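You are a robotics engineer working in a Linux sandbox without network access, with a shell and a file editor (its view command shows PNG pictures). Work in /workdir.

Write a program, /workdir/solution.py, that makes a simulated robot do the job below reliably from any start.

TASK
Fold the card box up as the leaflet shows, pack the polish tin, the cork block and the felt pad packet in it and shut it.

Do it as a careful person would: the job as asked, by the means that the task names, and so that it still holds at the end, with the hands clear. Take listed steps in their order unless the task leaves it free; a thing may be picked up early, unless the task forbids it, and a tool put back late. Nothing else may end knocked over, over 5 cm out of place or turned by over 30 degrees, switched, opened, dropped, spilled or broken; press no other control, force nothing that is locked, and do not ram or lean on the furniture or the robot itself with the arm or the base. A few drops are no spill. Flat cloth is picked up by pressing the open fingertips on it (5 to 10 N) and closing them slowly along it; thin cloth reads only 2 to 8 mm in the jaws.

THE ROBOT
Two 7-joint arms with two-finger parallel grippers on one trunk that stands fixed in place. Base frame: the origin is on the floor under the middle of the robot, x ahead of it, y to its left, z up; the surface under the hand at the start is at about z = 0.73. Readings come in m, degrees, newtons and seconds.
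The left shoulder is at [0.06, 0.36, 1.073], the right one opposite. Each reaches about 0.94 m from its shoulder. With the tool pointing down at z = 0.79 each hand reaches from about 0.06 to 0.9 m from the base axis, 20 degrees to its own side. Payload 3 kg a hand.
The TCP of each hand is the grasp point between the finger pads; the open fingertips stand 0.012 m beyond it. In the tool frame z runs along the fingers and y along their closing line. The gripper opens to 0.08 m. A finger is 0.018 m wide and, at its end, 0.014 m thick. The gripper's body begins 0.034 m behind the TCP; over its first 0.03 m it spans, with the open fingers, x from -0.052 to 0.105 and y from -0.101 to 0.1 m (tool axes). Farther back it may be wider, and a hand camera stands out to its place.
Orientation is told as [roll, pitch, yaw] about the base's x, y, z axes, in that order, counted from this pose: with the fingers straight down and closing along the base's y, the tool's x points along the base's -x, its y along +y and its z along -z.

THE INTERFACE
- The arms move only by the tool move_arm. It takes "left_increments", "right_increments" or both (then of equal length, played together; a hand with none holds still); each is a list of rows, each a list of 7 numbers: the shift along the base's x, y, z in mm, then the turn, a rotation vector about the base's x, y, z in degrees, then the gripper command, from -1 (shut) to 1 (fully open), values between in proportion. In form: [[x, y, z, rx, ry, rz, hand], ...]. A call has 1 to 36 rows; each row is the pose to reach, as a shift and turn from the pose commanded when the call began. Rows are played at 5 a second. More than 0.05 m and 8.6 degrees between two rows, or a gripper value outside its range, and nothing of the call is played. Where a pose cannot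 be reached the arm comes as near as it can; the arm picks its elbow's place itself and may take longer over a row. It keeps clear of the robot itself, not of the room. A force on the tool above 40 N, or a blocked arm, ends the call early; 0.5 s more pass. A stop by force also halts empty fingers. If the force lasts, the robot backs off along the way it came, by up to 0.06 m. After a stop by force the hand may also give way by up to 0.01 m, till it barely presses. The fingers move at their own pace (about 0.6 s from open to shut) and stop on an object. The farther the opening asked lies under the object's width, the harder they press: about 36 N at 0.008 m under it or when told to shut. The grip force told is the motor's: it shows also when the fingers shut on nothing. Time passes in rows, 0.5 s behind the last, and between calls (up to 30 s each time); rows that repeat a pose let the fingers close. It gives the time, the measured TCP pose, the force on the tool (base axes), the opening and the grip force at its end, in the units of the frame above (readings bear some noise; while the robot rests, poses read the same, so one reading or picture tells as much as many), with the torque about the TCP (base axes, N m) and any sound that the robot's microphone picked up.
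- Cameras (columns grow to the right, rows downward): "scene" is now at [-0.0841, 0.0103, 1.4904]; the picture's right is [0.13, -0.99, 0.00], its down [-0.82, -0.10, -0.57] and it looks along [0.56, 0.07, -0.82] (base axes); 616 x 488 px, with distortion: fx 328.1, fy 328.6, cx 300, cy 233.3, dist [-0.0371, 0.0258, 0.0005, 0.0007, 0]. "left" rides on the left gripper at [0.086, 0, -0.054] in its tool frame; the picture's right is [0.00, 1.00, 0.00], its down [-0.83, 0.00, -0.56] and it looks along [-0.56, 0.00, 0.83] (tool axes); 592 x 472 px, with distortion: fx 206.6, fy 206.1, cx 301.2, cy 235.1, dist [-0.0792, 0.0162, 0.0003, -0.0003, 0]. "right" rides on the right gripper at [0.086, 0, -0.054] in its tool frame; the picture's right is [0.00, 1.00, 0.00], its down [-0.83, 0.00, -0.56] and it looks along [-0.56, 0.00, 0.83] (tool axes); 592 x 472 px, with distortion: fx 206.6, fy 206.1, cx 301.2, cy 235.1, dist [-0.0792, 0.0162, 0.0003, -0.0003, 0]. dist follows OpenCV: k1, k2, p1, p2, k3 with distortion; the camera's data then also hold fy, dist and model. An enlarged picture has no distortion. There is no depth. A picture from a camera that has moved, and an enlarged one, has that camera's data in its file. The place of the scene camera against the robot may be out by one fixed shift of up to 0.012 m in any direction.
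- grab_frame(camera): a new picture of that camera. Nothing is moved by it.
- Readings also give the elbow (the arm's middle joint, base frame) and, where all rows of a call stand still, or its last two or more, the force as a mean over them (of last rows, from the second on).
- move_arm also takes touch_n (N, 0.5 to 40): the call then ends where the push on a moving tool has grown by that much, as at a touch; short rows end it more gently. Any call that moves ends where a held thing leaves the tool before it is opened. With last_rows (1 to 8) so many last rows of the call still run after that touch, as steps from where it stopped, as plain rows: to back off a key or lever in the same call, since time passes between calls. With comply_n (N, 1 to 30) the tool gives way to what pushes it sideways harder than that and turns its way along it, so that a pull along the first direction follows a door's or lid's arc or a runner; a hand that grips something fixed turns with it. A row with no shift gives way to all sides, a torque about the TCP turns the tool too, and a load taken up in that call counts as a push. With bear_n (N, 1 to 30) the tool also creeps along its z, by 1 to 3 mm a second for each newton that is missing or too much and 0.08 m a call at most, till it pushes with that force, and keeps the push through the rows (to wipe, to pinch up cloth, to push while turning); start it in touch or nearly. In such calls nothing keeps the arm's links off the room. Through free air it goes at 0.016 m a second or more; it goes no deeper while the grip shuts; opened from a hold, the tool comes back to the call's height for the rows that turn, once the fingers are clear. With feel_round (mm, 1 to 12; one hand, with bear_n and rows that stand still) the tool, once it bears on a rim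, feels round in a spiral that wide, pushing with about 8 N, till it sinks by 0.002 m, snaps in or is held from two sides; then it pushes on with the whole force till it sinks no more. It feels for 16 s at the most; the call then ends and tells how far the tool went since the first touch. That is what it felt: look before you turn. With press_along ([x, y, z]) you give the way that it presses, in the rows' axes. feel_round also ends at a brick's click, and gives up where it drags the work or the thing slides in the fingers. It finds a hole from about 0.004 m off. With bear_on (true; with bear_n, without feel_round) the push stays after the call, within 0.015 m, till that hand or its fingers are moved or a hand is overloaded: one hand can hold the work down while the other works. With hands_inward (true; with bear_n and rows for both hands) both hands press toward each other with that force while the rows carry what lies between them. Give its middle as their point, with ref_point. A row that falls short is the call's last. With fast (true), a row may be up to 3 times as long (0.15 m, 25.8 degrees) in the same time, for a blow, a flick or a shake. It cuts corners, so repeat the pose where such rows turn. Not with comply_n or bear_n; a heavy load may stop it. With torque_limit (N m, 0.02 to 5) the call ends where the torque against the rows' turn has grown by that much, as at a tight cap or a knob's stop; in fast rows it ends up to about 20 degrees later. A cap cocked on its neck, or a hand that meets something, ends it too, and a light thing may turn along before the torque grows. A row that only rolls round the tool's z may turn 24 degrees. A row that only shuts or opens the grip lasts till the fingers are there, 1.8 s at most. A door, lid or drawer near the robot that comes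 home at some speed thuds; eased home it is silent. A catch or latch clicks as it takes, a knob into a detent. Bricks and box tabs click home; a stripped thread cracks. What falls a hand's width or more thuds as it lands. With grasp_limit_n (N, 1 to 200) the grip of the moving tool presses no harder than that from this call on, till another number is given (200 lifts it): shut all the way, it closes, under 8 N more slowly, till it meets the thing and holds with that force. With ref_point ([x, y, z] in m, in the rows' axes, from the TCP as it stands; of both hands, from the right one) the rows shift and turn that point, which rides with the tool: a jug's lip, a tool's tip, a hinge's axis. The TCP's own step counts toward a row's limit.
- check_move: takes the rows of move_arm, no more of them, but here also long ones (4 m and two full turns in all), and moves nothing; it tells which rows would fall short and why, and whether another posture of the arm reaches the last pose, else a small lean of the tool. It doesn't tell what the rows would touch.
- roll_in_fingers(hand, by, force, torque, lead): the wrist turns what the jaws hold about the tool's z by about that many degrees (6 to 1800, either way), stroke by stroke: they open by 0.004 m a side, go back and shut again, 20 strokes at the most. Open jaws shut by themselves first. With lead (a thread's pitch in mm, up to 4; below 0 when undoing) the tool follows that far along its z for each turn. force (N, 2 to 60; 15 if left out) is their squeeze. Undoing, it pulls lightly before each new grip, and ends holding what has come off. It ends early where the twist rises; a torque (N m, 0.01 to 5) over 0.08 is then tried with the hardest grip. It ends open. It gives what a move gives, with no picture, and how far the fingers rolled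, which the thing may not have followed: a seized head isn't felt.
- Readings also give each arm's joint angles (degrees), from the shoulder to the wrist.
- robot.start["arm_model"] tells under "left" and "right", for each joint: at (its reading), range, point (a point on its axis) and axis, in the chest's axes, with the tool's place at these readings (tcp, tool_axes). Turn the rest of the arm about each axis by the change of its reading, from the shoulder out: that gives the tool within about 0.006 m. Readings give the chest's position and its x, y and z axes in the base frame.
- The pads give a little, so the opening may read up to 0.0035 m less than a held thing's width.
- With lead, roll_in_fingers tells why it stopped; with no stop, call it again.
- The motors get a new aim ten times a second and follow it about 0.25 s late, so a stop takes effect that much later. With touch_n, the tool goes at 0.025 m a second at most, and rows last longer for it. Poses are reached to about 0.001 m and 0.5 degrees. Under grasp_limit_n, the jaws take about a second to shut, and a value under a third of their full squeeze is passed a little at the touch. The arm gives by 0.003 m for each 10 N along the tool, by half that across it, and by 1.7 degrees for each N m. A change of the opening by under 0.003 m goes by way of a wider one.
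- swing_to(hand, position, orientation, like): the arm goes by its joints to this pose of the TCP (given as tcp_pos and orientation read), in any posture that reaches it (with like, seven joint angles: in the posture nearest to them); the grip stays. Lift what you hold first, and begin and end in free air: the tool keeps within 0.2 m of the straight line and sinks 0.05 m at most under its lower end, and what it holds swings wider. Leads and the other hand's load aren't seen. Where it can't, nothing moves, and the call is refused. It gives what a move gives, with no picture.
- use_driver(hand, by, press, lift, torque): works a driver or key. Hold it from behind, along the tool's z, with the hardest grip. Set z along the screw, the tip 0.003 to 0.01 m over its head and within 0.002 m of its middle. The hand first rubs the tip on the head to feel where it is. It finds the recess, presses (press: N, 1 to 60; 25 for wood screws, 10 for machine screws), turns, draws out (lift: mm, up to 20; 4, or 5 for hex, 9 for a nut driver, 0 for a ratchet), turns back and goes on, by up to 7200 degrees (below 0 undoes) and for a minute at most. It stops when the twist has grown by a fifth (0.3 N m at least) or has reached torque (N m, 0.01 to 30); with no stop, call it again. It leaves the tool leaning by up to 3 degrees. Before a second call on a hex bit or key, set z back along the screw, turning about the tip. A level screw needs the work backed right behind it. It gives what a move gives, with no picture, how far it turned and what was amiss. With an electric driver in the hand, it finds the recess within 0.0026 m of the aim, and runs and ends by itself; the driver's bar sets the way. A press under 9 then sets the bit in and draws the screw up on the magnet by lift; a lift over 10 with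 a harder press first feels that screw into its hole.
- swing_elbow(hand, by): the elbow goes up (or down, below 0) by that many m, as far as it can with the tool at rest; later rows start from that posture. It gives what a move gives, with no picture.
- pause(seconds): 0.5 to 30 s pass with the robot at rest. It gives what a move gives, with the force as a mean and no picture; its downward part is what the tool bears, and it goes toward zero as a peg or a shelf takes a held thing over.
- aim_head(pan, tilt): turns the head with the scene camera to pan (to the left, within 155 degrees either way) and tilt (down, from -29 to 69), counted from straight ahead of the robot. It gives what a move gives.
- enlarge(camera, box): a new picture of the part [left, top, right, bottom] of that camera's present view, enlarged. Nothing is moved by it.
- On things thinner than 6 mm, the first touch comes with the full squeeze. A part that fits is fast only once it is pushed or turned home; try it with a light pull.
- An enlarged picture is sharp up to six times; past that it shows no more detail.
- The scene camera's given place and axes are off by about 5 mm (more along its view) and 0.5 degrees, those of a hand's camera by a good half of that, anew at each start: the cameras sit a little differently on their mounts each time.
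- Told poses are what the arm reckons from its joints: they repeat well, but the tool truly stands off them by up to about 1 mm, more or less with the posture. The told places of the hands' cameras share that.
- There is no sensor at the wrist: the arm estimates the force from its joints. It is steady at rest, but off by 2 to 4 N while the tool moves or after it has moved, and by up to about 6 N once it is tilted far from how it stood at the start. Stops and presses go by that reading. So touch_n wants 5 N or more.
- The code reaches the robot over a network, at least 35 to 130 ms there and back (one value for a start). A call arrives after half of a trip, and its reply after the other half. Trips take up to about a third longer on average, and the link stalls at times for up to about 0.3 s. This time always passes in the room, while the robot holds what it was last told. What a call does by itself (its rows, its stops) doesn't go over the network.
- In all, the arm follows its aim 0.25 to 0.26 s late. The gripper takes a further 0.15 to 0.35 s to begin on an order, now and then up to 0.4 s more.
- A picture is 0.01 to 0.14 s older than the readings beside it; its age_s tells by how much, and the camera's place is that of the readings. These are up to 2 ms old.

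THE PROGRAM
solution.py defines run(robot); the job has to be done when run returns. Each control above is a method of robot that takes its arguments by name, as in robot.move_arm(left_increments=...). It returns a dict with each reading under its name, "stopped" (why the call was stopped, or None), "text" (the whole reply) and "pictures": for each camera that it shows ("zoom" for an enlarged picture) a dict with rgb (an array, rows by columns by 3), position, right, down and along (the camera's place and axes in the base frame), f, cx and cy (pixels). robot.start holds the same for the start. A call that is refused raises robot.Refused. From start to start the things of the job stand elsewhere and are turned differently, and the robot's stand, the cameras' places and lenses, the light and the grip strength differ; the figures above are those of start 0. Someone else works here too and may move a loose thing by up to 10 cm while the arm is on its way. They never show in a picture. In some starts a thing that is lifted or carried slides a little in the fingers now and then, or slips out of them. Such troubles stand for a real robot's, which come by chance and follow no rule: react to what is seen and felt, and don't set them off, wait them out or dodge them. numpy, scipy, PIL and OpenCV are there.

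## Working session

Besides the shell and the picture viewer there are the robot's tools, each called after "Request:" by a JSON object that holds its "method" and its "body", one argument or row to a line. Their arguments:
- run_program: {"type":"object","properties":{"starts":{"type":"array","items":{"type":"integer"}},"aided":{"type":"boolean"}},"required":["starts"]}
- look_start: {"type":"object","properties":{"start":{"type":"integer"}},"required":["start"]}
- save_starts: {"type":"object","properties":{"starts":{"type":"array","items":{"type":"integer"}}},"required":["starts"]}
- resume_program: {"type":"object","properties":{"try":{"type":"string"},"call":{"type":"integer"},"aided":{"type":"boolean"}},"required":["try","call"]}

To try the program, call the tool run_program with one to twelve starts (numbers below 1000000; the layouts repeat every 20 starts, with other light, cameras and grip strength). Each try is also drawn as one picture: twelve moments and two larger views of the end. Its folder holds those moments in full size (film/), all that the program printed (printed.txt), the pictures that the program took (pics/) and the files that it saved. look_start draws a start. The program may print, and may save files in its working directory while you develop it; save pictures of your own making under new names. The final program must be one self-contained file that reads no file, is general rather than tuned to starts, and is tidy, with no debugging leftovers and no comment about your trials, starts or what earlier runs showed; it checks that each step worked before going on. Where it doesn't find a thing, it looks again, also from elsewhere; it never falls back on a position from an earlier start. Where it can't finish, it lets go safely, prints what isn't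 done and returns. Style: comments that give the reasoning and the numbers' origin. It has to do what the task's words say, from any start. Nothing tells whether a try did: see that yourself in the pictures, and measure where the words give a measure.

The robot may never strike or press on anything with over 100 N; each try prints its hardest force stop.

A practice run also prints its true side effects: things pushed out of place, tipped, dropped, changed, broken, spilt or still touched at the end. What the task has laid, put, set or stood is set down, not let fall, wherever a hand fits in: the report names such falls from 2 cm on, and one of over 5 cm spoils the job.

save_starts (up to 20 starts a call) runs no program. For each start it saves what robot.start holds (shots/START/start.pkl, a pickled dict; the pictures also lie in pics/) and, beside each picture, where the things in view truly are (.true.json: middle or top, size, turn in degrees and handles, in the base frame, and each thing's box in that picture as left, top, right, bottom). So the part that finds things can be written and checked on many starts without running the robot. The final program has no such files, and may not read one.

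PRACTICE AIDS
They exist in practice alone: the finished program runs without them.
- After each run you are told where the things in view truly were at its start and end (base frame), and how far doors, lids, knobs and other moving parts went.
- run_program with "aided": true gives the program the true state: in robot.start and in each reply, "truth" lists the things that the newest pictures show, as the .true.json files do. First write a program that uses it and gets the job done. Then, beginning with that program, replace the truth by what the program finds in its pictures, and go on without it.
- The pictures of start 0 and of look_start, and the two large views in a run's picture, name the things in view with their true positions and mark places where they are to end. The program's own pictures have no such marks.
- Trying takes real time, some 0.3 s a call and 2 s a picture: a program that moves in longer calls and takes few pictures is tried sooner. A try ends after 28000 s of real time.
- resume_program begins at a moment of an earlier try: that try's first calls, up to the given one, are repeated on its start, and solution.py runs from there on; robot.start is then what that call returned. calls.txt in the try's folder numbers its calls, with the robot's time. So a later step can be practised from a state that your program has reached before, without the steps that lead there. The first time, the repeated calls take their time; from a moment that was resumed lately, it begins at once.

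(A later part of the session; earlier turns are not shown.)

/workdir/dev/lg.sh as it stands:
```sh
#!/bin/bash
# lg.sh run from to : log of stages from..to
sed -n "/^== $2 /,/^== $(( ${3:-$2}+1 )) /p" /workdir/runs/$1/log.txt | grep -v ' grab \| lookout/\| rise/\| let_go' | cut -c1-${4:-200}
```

```bash
cd /workdir && grep ' fl=\|^==\|LOOK' runs/037_start1/log.txt | tail -42 | sed 's/ \(poli\|cork\|felt\)=[^ ]*//g' | cut -c1-170; dev/lg.sh 037_start1 1 4 150 | grep -v 'hold\|swin' | head -90
```

```text
== 3 the near side t=148 
   LOOK 531.1,109.2,y-2.0 n337 o0.99 near side 90, near front ear -28, near back ear -29
== 4 the front ears t=200 
   LOOK 529.9,108.9,y-2.0 n278 o1.00 far front ear 84, near front ear 83
== 5 the front wall t=245 
   LOOK 526.5,107.1,y-1.3 n279 o1.00 front wall 0, wall top 15
   LOOK 523.1,107.0,y-1.0 n281 o0.99 front wall 42, wall top 20
   LOOK 524.3,106.5,y-0.7 n209 o0.98 front wall 90, wall top 96, inner wall 90
== 6 the back ears t=387 
   LOOK 524.2,106.6,y-0.7 n251 o0.99 far back ear 84, near back ear 84
== 7 the back wall t=431 
261  raise_back L(526,195,63.4) F -3,1,18|3,0,-3  box=524,107,y179,t1 wt=89 fl=1 iw=90 fw=90 Lfe=91 lid=7
262  raise_back R(524,50,218.9) F -3,0,18|5,-1,-1  box=524,107,y179,t0 wt=90 fl=2 Lfe=90 lid=25
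263  raise_back R(521,-210,102.0) F -4,0,18|3,1,-1  fw=89 fl=1 lid=9
   LOOK 524.0,107.4,y-0.6 n226 o0.97 back wall 27, lid 10
== 8 the wings and the flap t=462 
311  press_edge/lift R(545,-257,12.9) F 0,3,24|2,-15,-1  box=524,96,y179,t24 fl=0
312  lift/lid_flap R(546,-250,34.6) F -1,6,25|-2,-17,6  box=523,97,y180,t24 fl=34
313  lift/lid_flap R(545,-269,14.7) F -1,5,25|0,1,-2  fl=13
314  lift/lid_flap R(545,-241,37.1) F -1,5,25|2,-3,-1  fl=53
315  lid_flap R(544,-269,15.4) F -2,6,26|1,2,-1  fl=23
316  lid_flap R(546,-204,31.6) F -1,5,26|4,-2,1  fl=131
318  lid_flap R(545,-240,34.9) F 0,5,26|2,0,-1  fl=75
   LOOK 523.3,105.5,y-0.5 n247 o0.97 flap 73, far wing 98, near wing 99, back wall 20, lid 7
== 9 packing the cork block t=570 
== 10 packing the felt pad packet t=602 
== 11 packing the polish tin t=626 
== 12 looking at the packed box t=651 
   LOOK 523.6,105.8,y-0.5 n367 o0.97 
== 13 shutting the lid t=658 
378  shut R(524,131,125.3) F 1,3,16|3,0,-1  box=526,110,y-180,t0 wt=91 iw=88 fw=91 lid=62 fl=63 Lfe=91
379  shut L(525,226,91.9) F 1,-2,0|4,-1,-2  fl=60 fw=89 Lfe=90
380  shut R(524,137,111.8) F 1,1,-3|2,-2,4  box=526,111,y180,t0 fl=58 lid=69
381  shut L(524,194,91.8) F 0,2,-1|3,-3,1  box=527,112,y-180,t0 fl=120
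382  shut L(525,198,69.8) R(525,143,92.3) F 0,0,-1|3,-3,2  box=528,112,y180,t0 fl=126 lid=77
383  shut L(524,271,103.6) F 0,0,-1|4,-1,-2  box=527,113,y180,t0 lid=79 fl=95
384  shut R(524,146,82.1) F 0,0,-2|3,-1,0  box=528,113,y180,t0 lid=83 fl=94
385  shut R(524,147,74.6) F 0,0,-2|4,-1,-2  lid=87 fl=92
386  shut R(525,147,70.4) F 0,0,-2|4,-1,-1  lid=89 fl=90
387  shut R(525,148,66.3) F 0,0,-2|4,1,2  lid=92 fl=88
388  shut R(525,148,63.7) F 0,0,-2|3,2,7  lid=94 fl=86 Ls=90
   LOOK 527.9,112.9,y-0.1 n203 o0.96 back wall 89, lid 92
== 1 making room t=7 
11  take/park R(662,-216,100.4) F -1,0,1|1,2,0  
13  take/park R(662,-216,42.6) F 0,0,1|1,0,0  
14  take/park R(661,-216,18.9) F 0,-1,1|2,0,0  
15  grip/take R(661,-216,19.0) F 0,-1,1|2,0,0  cork=658,-216,740,y84,t0
16  put/park R(660,-370,33.9) F -1,0,0|1,1,0  cork=657,-370,755,y90,t0
17  put/park R(660,-370,34.1) F -1,0,0|0,1,-1  
18  put/park R(660,-370,19.0) F -1,-1,0|1,0,0  STOP row 5 (right hand): F changed by as much as was asked cork=657,-370,740,y90,t0
19  grip/put R(660,-370,19.1) F -1,-1,0|1,1,0  cork=657,-370,739,y90,t0
26  drag L(625,248,74.0) R(588,-26,74.1) F -2,-1,2|1,0,-1  
27  drag L(626,249,27.8) R(589,-25,28.2) F -1,-2,2|2,1,-1  
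28  feel_level/drag L(625,249,16.7) F 0,-1,2|2,1,0  STOP row 8 (left hand): F changed by as much as was asked 
29  feel_level/drag R(589,-25,16.9) F -1,-1,1|2,0,0  STOP row 7 (right hand): F changed by as much as was asked 
30  drag L(516,139,16.8) R(523,-137,16.6) F 1,4,8|3,2,5  box=550,114,y175,t0
31  drag L(516,139,53.8) R(521,-138,53.2) F -2,1,0|4,0,-2  
42  drag L(554,156,73.1) R(535,-120,73.4) F -1,1,-2|2,0,0  
43  drag L(554,156,27.4) R(535,-120,27.8) F -2,-1,0|2,1,0  
44  feel_level/drag L(554,156,16.9) F -2,1,1|2,0,-1  STOP row 8 (left hand): F changed by as much as was asked 
45  feel_level/drag R(535,-120,16.9) F -2,1,1|1,0,0  STOP row 7 (right hand): F changed by as much as was asked 
46  drag L(528,153,16.8) R(530,-123,16.7) F 4,0,7|5,2,4  box=540,111,y177,t0
47  drag L(526,153,53.3) R(529,-124,53.0) F 0,0,-1|2,1,-1  box=539,111,y177,t0
58  drag L(543,154,74.4) R(530,-123,74.4) F -2,0,-1|3,1,0  
59  drag L(543,154,28.6) R(530,-124,27.8) F -2,-2,0|2,1,0  
60  feel_level/drag L(544,153,16.8) F -2,0,0|1,0,0  STOP row 8 (left hand): F changed by as much as was asked 
61  feel_level/drag R(530,-124,17.0) F -2,0,0|2,1,0  STOP row 8 (right hand): F changed by as much as was asked 
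62  drag L(530,154,16.8) R(530,-123,16.7) F 2,0,6|-2,0,9  box=537,111,y178,t0
63  drag L(528,153,54.1) R(530,-124,53.1) F -2,0,1|3,1,-1  box=536,111,y178,t0
74  calibrate L(540,220,200.1) R(530,-120,200.3) F -1,0,1|2,1,-1  
77  calibrate L(541,220,150.4) R(530,-119,149.9) F -1,0,1|0,1,-1  
80  calibrate L(540,220,190.2) R(531,-119,190.6) F -2,-2,0|1,1,-1  
== 2 the far side t=96 [(array([ 1.4, -2. ,  1.7, -0.1,  0. , -0.3]), 0.2), (array([ 2.7,  0.5,  0.2,  0. ,  0.3, -0.1]), 0.3)]
90   L(694,137,74.8) F 0,-1,-1|-1,-2,27  
91  lift L(695,117,22.4) F 0,1,0|0,-2,25  
92  press_edge/lift L(689,118,15.4) F -1,0,-1|0,-2,26  
93  press_edge/lift L(684,117,16.6) F 5,-1,-1|0,-2,25  Ls=1
94  press_edge/lift L(683,118,16.7) F 9,0,-2|0,-1,25  box=536,112,y178,t0
95  press_edge/lift L(683,119,16.8) F 9,1,-2|0,-1,25  Ls=2
96  press_edge/lift L(682,119,17.6) F 10,1,-2|0,-1,25  
97  lift L(673,120,41.0) F 8,2,-1|-1,-1,25  box=534,113,y179,t0 Ls=32
98  lift L(693,117,17.3) F -2,-1,0|-1,-1,25  Ls=12
99  lift L(664,118,45.9) F 4,-1,-4|-1,-1,25  Ls=52
100   L(692,117,54.5) F 0,-2,-2|-1,0,25  Ls=22
101  push_over L(606,166,39.7) F 0,-1,13|0,1,24  Ls=140 Lfe=-8 Lbe=-8
102  push_over L(604,166,36.3) F -3,-1,19|0,2,23  Ls=144 Lfe=-20 Lbe=-20
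103 paus push_over/side L(603,166,34.6) R(519,50,15.9) F -3,-1,15|0,2,24  Ls=148 Lfe=-32 Lbe=-32
104  push_over L(613,166,100.0) F -1,-2,0|-1,2,24  Ls=85 Lfe=-13 Lbe=-13
105   L(541,225,134.6) F -1,-1,0|0,1,24  
   LOOK 532.7,110.2,y-0.8 n350 o0.99 far side 86, far front ear -13, far back ear -14
== 3 the near side t=148 
119   L(377,144,74.9) F 0,-1,0|2,-1,26  
120  lift L(376,125,23.0) F -1,1,-2|2,1,27  
121  press_edge/lift L(380,124,15.3) F -1,0,-2|2,0,26  
122  press_edge/lift L(386,124,15.3) F -7,0,-1|3,1,25  Rs=-1
123  press_edge/lift L(387,125,14.8) F -10,0,-1|5,-1,26  box=534,111,y179,t0
124  press_edge/lift L(388,125,14.8) F -12,2,-1|5,0,25  
125  lift L(396,126,37.5) F -13,4,1|7,-1,24  box=536,111,y178,t0 Rs=28
126  lift L(378,125,16.6) F -2,-1,-1|7,-1,25  Rs=9
127  lift L(404,124,45.1) F -4,0,-4|6,0,24  Rs=49
128   L(377,125,54.3) F -1,-1,-2|6,0,24  Rs=20
129  push_over L(468,169,37.5) F -5,0,12|7,1,24  Rs=142 Rfe=-13 Rbe=-13
130  push_over L(471,169,34.0) F -4,-3,16|7,1,24  Rs=147 Rfe=-28 Rbe=-28
131 paus push_over/side L(472,169,31.1) R(549,48,15.7) F 1,-2,9|6,1,24  Rfe=-60 Rs=155 Rbe=-60
132  push_over L(459,170,99.7) F 0,0,0|6,0,25  Rs=89 Rfe=-29 Rbe=-29
133   L(534,226,134.8) F -1,0,-1|6,0,25  
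   LOOK 531.1,109.2,y-2.0 n337 o0.99 near side 90, near front ear -28, near back ear -29
== 4 the front ears t=200 
146  ear L(584,173,38.5) F -1,0,-1|2,0,16  Lfe=147 Ls=86
147 paus ear/ears L(584,173,38.6) R(529,44,16.6) F -1,0,-1|2,-1,16  Lfe=146 Ls=85
148  ear L(604,231,73.4) F 0,0,1|3,-1,17  Lfe=84
149  ear L(482,177,38.9) F 0,0,0|3,-1,16  Rfe=148 Rs=87 Ls=84
150 paus ear/ears L(482,177,39.1) R(529,44,16.6) F 0,1,0|3,-1,16  Rs=86
151  ear L(466,235,73.9) F 0,-1,0|4,0,16  Rfe=85
152   L(537,279,150.2) F -1,-2,-2|1,-1,17  
   LOOK 529.9,108.9,y-2.0 n278 o1.00 far front ear 84, near front ear 83
== 5 the front wall t=245 
```

```bash
cd /workdir && dev/lg.sh 037_start1 5 5 150 | grep -v 'hold\|swin\|roll' | head -30; for r in 0 14 2; do dev/lg.sh 037_start$r 5 5 150 | grep -v 'hold\|swin\|roll' | head -12; done; grep -n LOOK runs/037_start14/log.txt | tail -4;  grep -A12 'held thing' runs/037_start14/log.txt | cut -c1-150
```

```text
== 5 the front wall t=245 
166  lift/raise_front L(538,323,20.7) F 0,-1,0|2,0,23  
167  press_edge/lift L(537,320,13.4) F 0,0,-1|3,0,23  
168  press_edge/lift L(537,314,13.5) F 0,7,-1|3,0,23  
169  lift/raise_front L(536,298,62.9) F -3,6,0|3,-1,23  iw=14 wt=16 fw=16
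170  lift/raise_front L(538,324,15.2) F -1,-1,1|3,-3,24  iw=-1 wt=1 fw=1
171  lift/raise_front L(505,218,82.1) F -1,2,-2|2,-3,24  box=529,108,y179,t0 wt=7 iw=6
172 paus raise_front/front_wall L(506,217,82.3) R(573,57,15.8) F 0,2,-2|2,-3,24  
173  raise_front L(510,319,62.1) F 0,0,-1|2,-2,24  
174  raise_front L(510,339,132.3) F -2,-1,-2|2,-1,24  
   LOOK 526.5,107.1,y-1.3 n279 o1.00 front wall 0, wall top 15
188  lift/raise_front L(531,321,21.7) F -1,-2,0|2,-2,25  
189  press_edge/lift L(531,318,13.8) F -1,-2,0|3,-1,23  
190  press_edge/lift L(531,311,13.8) F 0,5,1|2,-3,24  iw=7 wt=8 fw=0
191  press_edge/lift L(531,310,14.0) F -1,11,4|2,-3,24  iw=8 wt=9
192  lift/raise_front L(531,291,62.7) F 1,1,1|3,-3,24  iw=16 wt=20 fw=19
193  lift/raise_front L(531,320,14.4) F -2,0,1|2,-2,24  iw=8 wt=9 fw=4
194  lift/raise_front L(501,214,82.5) F 0,0,2|2,-2,25  iw=16 wt=19 fw=81 Rfe=88 Lfe=88 Rs=85
195 paus raise_front/front_wall L(501,214,82.5) R(571,57,15.7) F -1,0,3|1,-2,24  iw=15
196  raise_front L(504,316,61.7) F 0,-1,-1|1,-3,25  iw=9 wt=10 fw=43 Rfe=85 Lfe=84
197  raise_front L(504,336,131.1) F 0,-2,-1|2,-1,23  
   LOOK 523.1,107.0,y-1.0 n281 o0.99 front wall 42, wall top 20
   LOOK 524.3,106.5,y-0.7 n209 o0.98 front wall 90, wall top 96, inner wall 90
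== 6 the back ears t=387 
== 5 the front wall t=221 
142  lift/raise_front R(402,-318,20.9) F -1,6,23|-1,-1,-2  
143  press_edge/lift R(402,-314,13.3) F -2,4,23|-2,-1,-2  
144  press_edge/lift R(402,-309,13.3) F -1,5,23|-2,-12,-3  
145  lift/raise_front R(402,-291,62.7) F 0,5,24|-3,-8,-1  box=404,-103,y-1,t0 iw=15 wt=19 fw=14
146  lift/raise_front R(402,-319,14.8) F 0,4,24|-2,0,1  box=404,-104,y-1,t0 iw=-1 wt=4 fw=0
147  lift/raise_front R(376,-212,82.3) F 2,3,23|0,-4,2  box=403,-103,y-1,t0 iw=12 wt=48 fw=65 Rs=86 Lfe=86
148 paus raise_front/front_wall L(450,-54,15.5) R(376,-212,82.3) F 0,3,23|-1,-3,2  
149  raise_front R(374,-313,62.0) F 0,5,23|-2,2,-1  iw=2 wt=25 fw=34 Lfe=85
150  raise_front R(375,-334,130.6) F 1,5,21|-2,0,-2  
   LOOK 403.3,-102.2,y-1.2 n256 o1.00 front wall 32, wall top 29
   LOOK 403.5,-101.6,y-1.0 n328 o1.00 front wall 89, wall top 78, inner wall 90
== 5 the front wall t=251 
176  lift/raise_front R(544,-324,21.5) F -2,4,27|-2,1,2  
177  press_edge/lift R(545,-320,13.4) F -2,4,27|-2,1,0  
178  press_edge/lift R(544,-316,13.7) F -2,5,26|1,-8,2  
179  lift/raise_front R(543,-299,64.3) F -1,5,27|-2,-5,1  iw=13 wt=15 fw=18
180  lift/raise_front R(544,-325,14.8) F -2,5,27|-1,2,1  iw=-1 wt=-1 fw=2
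181  lift/raise_front R(512,-219,83.0) F -1,5,26|-3,-1,2  iw=12 wt=21 fw=80 Lfe=88 Rs=84 Rfe=88
182 paus raise_front/front_wall L(580,-59,15.4) R(512,-219,83.0) F -1,5,26|-3,0,2  
183  raise_front R(516,-321,62.0) F 0,6,28|-2,3,-1  iw=6 wt=11 fw=43 Lfe=86 Rfe=84
184  raise_front R(518,-341,130.8) F -1,5,28|-2,2,-1  
   LOOK 533.9,-108.3,y1.8 n241 o1.00 front wall 40, wall top 19
209  grip/lift R(509,-187,27.3) F -1,0,0|-2,2,0  box=536,-114,y2,t0 iw=42 Lfe=89 fw=87 wt=88 Rfe=89
== 5 the front wall t=265 
174  lift/raise_front R(541,-323,20.9) F 0,1,26|1,-2,0  
175  press_edge/lift R(541,-320,12.7) F 0,0,25|1,-1,0  
176  press_edge/lift R(540,-315,13.5) F -1,1,25|0,-12,1  
177  lift/raise_front R(539,-297,64.0) F 0,0,25|-1,-6,2  iw=14 wt=18 fw=16
178  lift/raise_front R(541,-325,15.3) F -1,0,25|1,0,0  iw=-1 wt=3 fw=1
179  lift/raise_front R(509,-219,83.4) F 0,1,25|0,-3,5  box=534,-109,y2,t0 iw=9 wt=31 fw=76 Lfe=88 Rs=83 Rfe=87
180 paus raise_front/front_wall L(577,-57,14.8) R(509,-218,83.4) F 0,1,24|0,-3,5  box=534,-110,y2,t0
181  raise_front R(512,-321,61.8) F 0,2,24|-2,0,1  iw=2 wt=15 fw=40 Lfe=86 Rfe=84
182  raise_front R(515,-341,131.1) F 0,1,24|-2,-2,-1  
   LOOK 529.7,-108.1,y2.0 n250 o0.99 front wall 38, wall top 18
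206  grip/lift R(505,-183,36.8) F 0,-2,-1|-1,-1,2  box=530,-106,y2,t0 iw=34 wt=95 fw=88
200:   LOOK 533.9,-108.3,y1.8 n241 o1.00 front wall 40, wall top 19
232:   LOOK 533.9,-106.0,y1.2 n426 o1.00 front wall 50, wall top 77, inner wall 1
256:   LOOK 536.9,-111.7,y0.9 n328 o0.99 front wall 65, wall top 76, inner wall -7
283:   LOOK 537.9,-100.9,y0.7 n312 o0.99 front wall 61, wall top 77, inner wall -6
206  roll_front R(508,-187,27.4) F 0,-1,0|-2,2,2  STOP row 16 (right hand): the held thing left the tool box=535,-108,y2,t0 iw=51 wt=98
207  rise/lift L(571,63,161.1) F -1,0,-1|-2,2,0  box=536,-110,y2,t0 iw=48 wt=97
208  rise/lift L(570,63,170.0) F 0,0,0|-2,1,1  
209  grip/lift R(509,-187,27.3) F -1,0,0|-2,2,0  box=536,-114,y2,t0 iw=42 Lfe=89 fw=87 wt=88 Rfe=89
210  rise/lift R(509,-187,39.2) F 0,0,0|-1,0,-1  box=536,-116,y2,t3 iw=41 fw=86 wt=86 lid=2 bw=2
211  rise/lift R(508,-188,55.5) F 0,0,0|-1,3,-2  box=535,-118,y2,t5 fw=85 wt=85 bw=1
212  grip/lift R(508,-187,55.3) F 0,0,1|-2,2,0  box=534,-108,y1,t0 iw=25 Lfe=87 wt=57 fw=57 Rfe=86 Ls=89 Rs=88 bw=0 lid=0
213  rise/lift R(508,-187,170.4) F -1,0,0|-2,2,-1  fw=52
214  rise/rest L(571,63,220.5) F 0,0,-1|-2,2,0  
215 swin rest/part L(379,330,320.1) F 0,0,0|-2,2,0  
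216  rise/rest R(509,-187,220.0) F -1,1,0|-1,2,0  
217 swin rest/part R(380,-330,319.9) F 0,0,0|-2,2,2  
218 swin lookout/look L(526,132,199.9) F 0,1,1|-1,2,2  
```

```bash
cd /workdir; wc -l dev/p?.py; cat dev/p1.py
```

```text
  378 dev/p1.py
  338 dev/p2.py
  152 dev/p3.py
  414 dev/p4.py
  489 dev/p5.py
 1771 total
"""Fold a flat card blank into a box, pack three things in it and shut it.

Lengths are in mm, angles in degrees and forces in N. Folding is written in the box's own
frame: the origin is on the table under the middle of the base, v points to the lid, u
across it away from the robot, z up. If the lid lies to the right, that frame is a mirror
image and the hands swap their parts.

Every step looks with the hand cameras, acts, looks again and is repeated if it did not take.
"""
import itertools

import cv2
import numpy as np
from scipy.spatial import cKDTree
from scipy.spatial.transform import Rotation


class Trouble(Exception):
    """A move or a step went wrong; the step may be tried again."""


class GiveUp(Exception):
    """The job cannot be finished."""


# ---------------------------------------------------------------------------- geometry

TABLE_Z = 730.0                  # as given; each hand feels its own exact figure later
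U, V, Z = np.eye(3)
DOWN = np.diag([-1.0, 1, -1])    # the tool's axes at roll = pitch = yaw = 0


def sin(angle):
    return np.sin(np.radians(angle))


def cos(angle):
    return np.cos(np.radians(angle))


def vec(*numbers):
    return np.array(numbers, float)


def turn(rotation_vector):
    return cv2.Rodrigues(np.radians(np.asarray(rotation_vector, float)))[0]


def rotation_between(first, second):
    return Rotation.from_matrix(second @ first.T).as_rotvec(degrees=True)


def yaw_of(tool):
    return np.degrees(np.arctan2(-tool[0, 1], tool[1, 1]))


def attitude(yaw=0, lean=0):
    """Tool axes: turned about the vertical by yaw, then its top leaning toward +v."""
    return turn(-lean * U) @ turn(yaw * Z) @ DOWN


class Frame:
    """A frame on the table, with u turned by yaw from the base's x; mirror = -1 flips v."""

    def __init__(self, x=0, y=0, yaw=0, mirror=1):
        self.x, self.y, self.yaw, self.mirror = x, y, yaw, mirror
        self.origin = vec(x, y, TABLE_Z)
        self.flip = np.diag([1.0, mirror, 1])
        self.axes = turn(yaw * Z) @ self.flip

    def to_base(self, points):
        return np.asarray(points) @ self.axes.T + self.origin

    def from_base(self, points):
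        return (np.asarray(points) - self.origin) @ self.axes

    def moved(self, dx, dy, dyaw):
        return Frame(self.x + dx, self.y + dy, self.yaw + dyaw, self.mirror)


ROOM = Frame()


# ---------------------------------------------------------------------------- the robot

TIP = 12.3         # how far the fingertips stand beyond the TCP
TIP_CORNERS = np.array([[x, y, TIP] for x in (-9, 9) for y in (-14, 14)])    # fingers shut
STIFFNESS = 3.3    # N/mm: the arm gives 3 mm to 10 N
OPEN = 80


def skin(xs, ys, zs, spacing=7):
    """Points on the faces of a block."""
    grid = np.stack(np.meshgrid(*[np.linspace(a, b, int((b - a) / spacing) + 2)
                                  for a, b in (xs, ys, zs)], indexing='ij'), -1)
    outside = np.ones(grid.shape[:3], bool)
    outside[1:-1, 1:-1, 1:-1] = False
    return grid[outside]


def hand_shape():
    """One finger and the rest of the hand as points in tool axes (given sizes and pictures)."""
    root = skin((-10.5, 10.5), (0, 26), (-36, -6))
    root[:, 1] *= np.interp(root[:, 2], [-24, -6], [1, 14 / 26])
    palm = skin((-31, 31), (-102, 102), (-112, -36), 9)
    palm[:, 0] *= np.interp(palm[:, 2], [-112, -60, -36], [1, 0.9, 0.7])
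    camera = skin((-16, 16), (-16, 16), (-16, 16)) @ turn(34 * V) + [88, 0, -68]
    wrist = [[47 * cos(a), 47 * sin(a), z] for a in range(0, 360, 15) for z in range(-300, -110, 15)]
    return (np.vstack([skin((-9, 9), (0, 14), (-6, TIP)), root]),
            np.vstack([palm, camera, wrist, skin((30, 80), (-6, 6), (-105, -75)),
                       skin((-52, -30), (-16, 16), (-86, -44))]))


FINGER, HAND_BODY = hand_shape()


def on_tips(tool, point, toward=None):
    """The TCP position that puts the shut fingers' lowest edge at point.

    Of that edge, the middle counts, or the foremost part in the direction toward.
    """
    corners = TIP_CORNERS @ tool.T
    lowest = corners[corners[:, 2] < corners[:, 2].min() + 1.5]
    spot = vec(*lowest.mean(0)[:2], corners[:, 2].min())
    if toward is not None:
        spot += toward * ((lowest @ toward).max() - spot @ toward)
    return point - spot


def hand_points(position, axes, opening):
    finger = FINGER + opening / 2 * V
    return np.vstack([finger, finger * [1, -1, 1], HAND_BODY]) @ axes.T + position


class Arm:
    """Kinematics and rough shape of one arm, in the base frame."""

    def __init__(self, name, start):
        model = start['arm_model'][name]
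        chest, axes = 1000 * np.array(start['chest position']), np.array(start['chest axes'])
        self.side = 1 if name == 'left' else -1
        self.rest, self.range = np.array(model['at']), np.array(model['range'])
        self.points = 1000 * np.array(model['point']) @ axes + chest
        self.axes = np.array(model['axis']) @ axes
        self.tcp = 1000 * np.array(model['tcp']) @ axes + chest
        self.tool = (np.array(model['tool_axes']) @ axes).T

    def forward(self, joints):
        """The tool's position and axes, and a point and the direction of each joint's axis."""
        rotation, shift, points, axes = np.eye(3), np.zeros(3), [], []
        for point, axis, change in zip(self.points, self.axes, joints - self.rest):
            points.append(rotation @ point + shift)
            axes.append(rotation @ axis)
            step = turn(axes[-1] * change)
            rotation, shift = step @ rotation, step @ (shift - points[-1]) + points[-1]
        return rotation @ self.tcp + shift, rotation @ self.tool, np.array(points), np.array(axes)

    def solve(self, position, tool, swivel):
        """Elbow-up joint angles with the third joint at swivel, or None if there are none."""
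        way = position - self.points[0]
        heading = -self.side * np.degrees(np.arctan2(way[1], way[0]))
        yaw = self.side * yaw_of(tool)
        joints = vec(heading - swivel, 30, swivel, 110, 0, 40, yaw + heading)
        free = [0, 1, 3, 4, 5, 6]
        for _ in range(40):
            tcp, now, points, axes = self.forward(joints)
            error = np.r_[(position - tcp) / 1000, np.radians(rotation_between(now, tool))]
            if abs(error).max() < 5e-4:
                middle = self.range[6].mean()
                joints[6] = (joints[6] - middle + 180) % 360 + middle - 180
                return joints if self.slack(joints) > 0 else None
            jacobian = np.vstack([np.cross(axes, tcp - points).T / 1000, axes.T])[:, free]
            step = np.linalg.solve(jacobian.T @ jacobian + 1e-4 * np.eye(6), jacobian.T @ error)
            joints[free] += np.degrees(step) * min(1, 0.3 / abs(step).max())
        return None

    def slack(self, joints):
        return min((joints - self.range[:, 0]).min(), (self.range[:, 1] - joints).min())

    def balls(self, joints):
        """Rows of x, y, z, radius that cover the arm from the shoulder to the wrist."""
        _, tool, p, a = self.forward(joints)
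        upper = a[2] * np.sign(a[2] @ (p[2] - p[1]))
        fore = a[4] * np.sign(a[4] @ (p[4] - p[3]))
        inner = -self.side * a[5]    # the forearm passes the wrist on its inner side
        links = [(p[1] - 60 * a[1], p[1] + 60 * a[1], 60),
                 (p[2] - 220 * upper, p[2] - 70 * upper, 60),
                 (p[3] - 60 * a[3], p[3] + 60 * a[3], 62),
                 (p[4] - 310 * fore, p[4] - 210 * fore, 60),
                 (p[4] - 200 * fore + 70 * inner, p[4] - 50 * fore + 85 * inner, 38),
                 (p[4] - 10 * inner, p[4] + 80 * inner, 52),
                 (p[6] - 160 * tool[:, 2], p[6] - 25 * tool[:, 2], 46)]
        return np.vstack([np.c_[np.linspace(one, other, 5), np.full(5, radius)]
                          for one, other, radius in links])


class Hand:
    """One hand. Poses are (position, tool axes[, opening]) in the frame it works in."""

    def __init__(self, bot, name):
        self.bot, self.name = bot, name
        self.arm = Arm(name, bot.robot.start)
        self.frame = ROOM
        self.table_error = 0.0         # the height at which this hand feels the table
        self.mount = np.zeros(6)       # shift and turn of its camera from the told place
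        self.card_colour = None        # the card as its camera shows it
        self.zero = np.zeros(3)        # the force reading in free air
        self.opening = min(OPEN, self.width)
        self.sync()

    def reading(self, name):
        return np.array(self.bot.reply[f'{self.name}_{name}'], float)

    @property
    def width(self):
        return 1000 * float(self.reading('grip_width'))

    @property
    def joints(self):
        return self.reading('joint angles')

    @property
    def force(self):
        return (self.reading('ft_force') - self.zero) @ self.frame.axes

    @property
    def position(self):
        return self.frame.from_base(self.measured()[0]) - self.table_error * Z

    @property
    def aim(self):
        """The commanded pose."""
        position, tool = self.target
        return (self.frame.from_base(position) - self.table_error * Z,
                self.frame.axes.T @ tool @ self.frame.flip)

    def measured(self):
        tool = Rotation.from_euler('xyz', self.reading('orientation'), degrees=True).as_matrix()
        return 1000 * self.reading('tcp_pos'), tool @ DOWN

    def in_base(self, pose):
        return (self.frame.to_base(pose[0]) + self.table_error * Z,
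                self.frame.axes @ pose[1] @ self.frame.flip)

    def points(self):
        return hand_points(*self.measured(), self.width)

    def sync(self):
        self.target = self.measured()

    def tare(self):
        """In free air: count forces, and further moves, from what is read now."""
        self.zero = self.reading('ft_force')
        self.sync()

    def go(self, *poses, **options):
        return self.bot.move({self: poses}, **options)

    def shift(self, *shifts, **options):
        position, tool = self.aim
        return self.go(*[(position + shift, tool) for shift in shifts], **options)

    def grip(self, opening, **options):
        """Five rows: the fingers take up to 0.75 s to begin and 0.6 s to travel."""
        return self.go(*[(*self.aim, opening)] * 5, **options)

    def rise(self, height, **options):
        position, tool = self.aim
        if position[2] < height - 1:
            self.go((vec(*position[:2], height), tool), **options)

    def swing(self, pose, swivel=0):
        """Go through free air by the joints, so that the posture is known at the end.

        Rows let the elbow drift until the forearms meet or a joint runs out.
        """
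        position, tool = self.in_base(pose)
        for change in (0, -15, 15, -30, 30):
            joints = self.arm.solve(position, tool, swivel + change)
            if joints is not None:
                break
        else:
            raise Trouble(f'the {self.name} hand cannot reach {position.round()}')
        orientation = Rotation.from_matrix(tool @ DOWN).as_euler('xyz', degrees=True)
        self.bot.call('swing_to', hand=self.name, position=(position / 1000).tolist(),
                      orientation=orientation.tolist(), like=joints.tolist())
        self.sync()
        if np.linalg.norm(self.target[0] - position) > 8:
            raise Trouble(f'the {self.name} arm stopped on its way: {self.bot.reply["stopped"]}')

    def feel_level(self, level, depth):
        """Touch down on a surface that should be at level, and note this hand's error of height."""
        self.tare()
        if not self.shift(-depth * Z, step=2, touch_n=6):
            sole = (TIP_CORNERS @ self.aim[1].T)[:, 2].min()
            error = self.table_error + self.position[2] + sole - level + 0.06 * self.force[2]
            if abs(error) < 2:    # told poses are true to about 1; else it met something else
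                self.table_error = error

    def bear(self, load):
        """Correct the aim until the force on the tool is load."""
        for _ in range(3):
            missing = load - self.force
            if abs(missing).max() < 3.5:
                break
            self.shift(np.clip(-missing / STIFFNESS, -6, 6), step=3)


class Bot:
    """The robot: turns paths into rows and keeps the newest readings."""

    def __init__(self, robot):
        self.robot, self.reply = robot, robot.start
        self.clicks = 0    # heard so far
        self.left, self.right = Hand(self, 'left'), Hand(self, 'right')
        self.hands = (self.left, self.right)

    def other(self, hand):
        return self.right if hand is self.left else self.left

    def call(self, control, **arguments):
        try:
            self.reply = getattr(self.robot, control)(**arguments)
        except self.robot.Refused as refusal:
            raise Trouble(f'{control} was refused: {refusal}') from None
        self.clicks += sum(line.count('click') for line in self.reply['text'].splitlines() if 'heard' in line)
        return self.reply

    def wait(self, seconds):
        self.call('pause', seconds=seconds)

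    def move(self, paths, step=30, **options):
        """Take the hands through their poses together, by at most step mm and 7 degrees a row.

        Returns False if a touch that was asked for ended the move.
        """
        rows = {hand: [(*hand.target, hand.opening)] for hand in paths}
        for poses in zip(*paths.values()):
            legs = []
            for hand, pose in zip(paths, poses):
                start, tool, opening = rows[hand][-1]
                end, end_tool = hand.in_base(pose)
                legs.append((start, end - start, tool, rotation_between(tool, end_tool),
                             pose[2] if len(pose) > 2 else opening))
            count = max(max(np.linalg.norm(leg[1]) / step, np.linalg.norm(leg[3]) / 7) for leg in legs)
            count = max(1, int(np.ceil(count - 1e-6)))
            for hand, (start, shift, tool, rotation, opening) in zip(paths, legs):
                rows[hand] += [(start + part * shift, turn(part * rotation) @ tool, opening)
                               for part in np.arange(1, count + 1) / count]
        self.keep_hands_apart(rows)
        for first in range(1, len(rows[next(iter(rows))]), 36):
            if not self.play({hand: rows[hand][first:first + 36] for hand in rows}, options):
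                return False
        return True

    def play(self, rows, options):
        increments = {f'{hand.name}_increments': [
            [*(position - hand.target[0]).tolist(), *rotation_between(hand.target[1], tool).tolist(),
             float(opening / 40 - 1)] for position, tool, opening in rows[hand]] for hand in rows}
        reply = self.call('move_arm', **increments, **options)
        short = 'out of reach' in reply['text']
        for hand in rows:
            hand.target, hand.opening = rows[hand][-1][:2], rows[hand][-1][2]
        # A stop ends the other hand's push too.
        for hand in self.hands if reply['stopped'] else rows if short else ():
            hand.sync()
        if short or (reply['stopped'] and 'touch_n' not in options):
            raise Trouble(reply['stopped'] or 'a pose was out of reach')
        return not reply['stopped']

    def keep_hands_apart(self, rows):
        """The robot keeps its arms apart by itself, but not the hands."""
        count = len(rows[next(iter(rows))])
        for row in range(count - 1, 0, -2):
            one, other = [hand_points(*rows[hand][row]) if hand in rows else hand.points()
                          for hand in self.hands]
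            if cKDTree(one).query(other, distance_upper_bound=5)[0].min() < 3:
                raise Trouble('the hands would meet')
```

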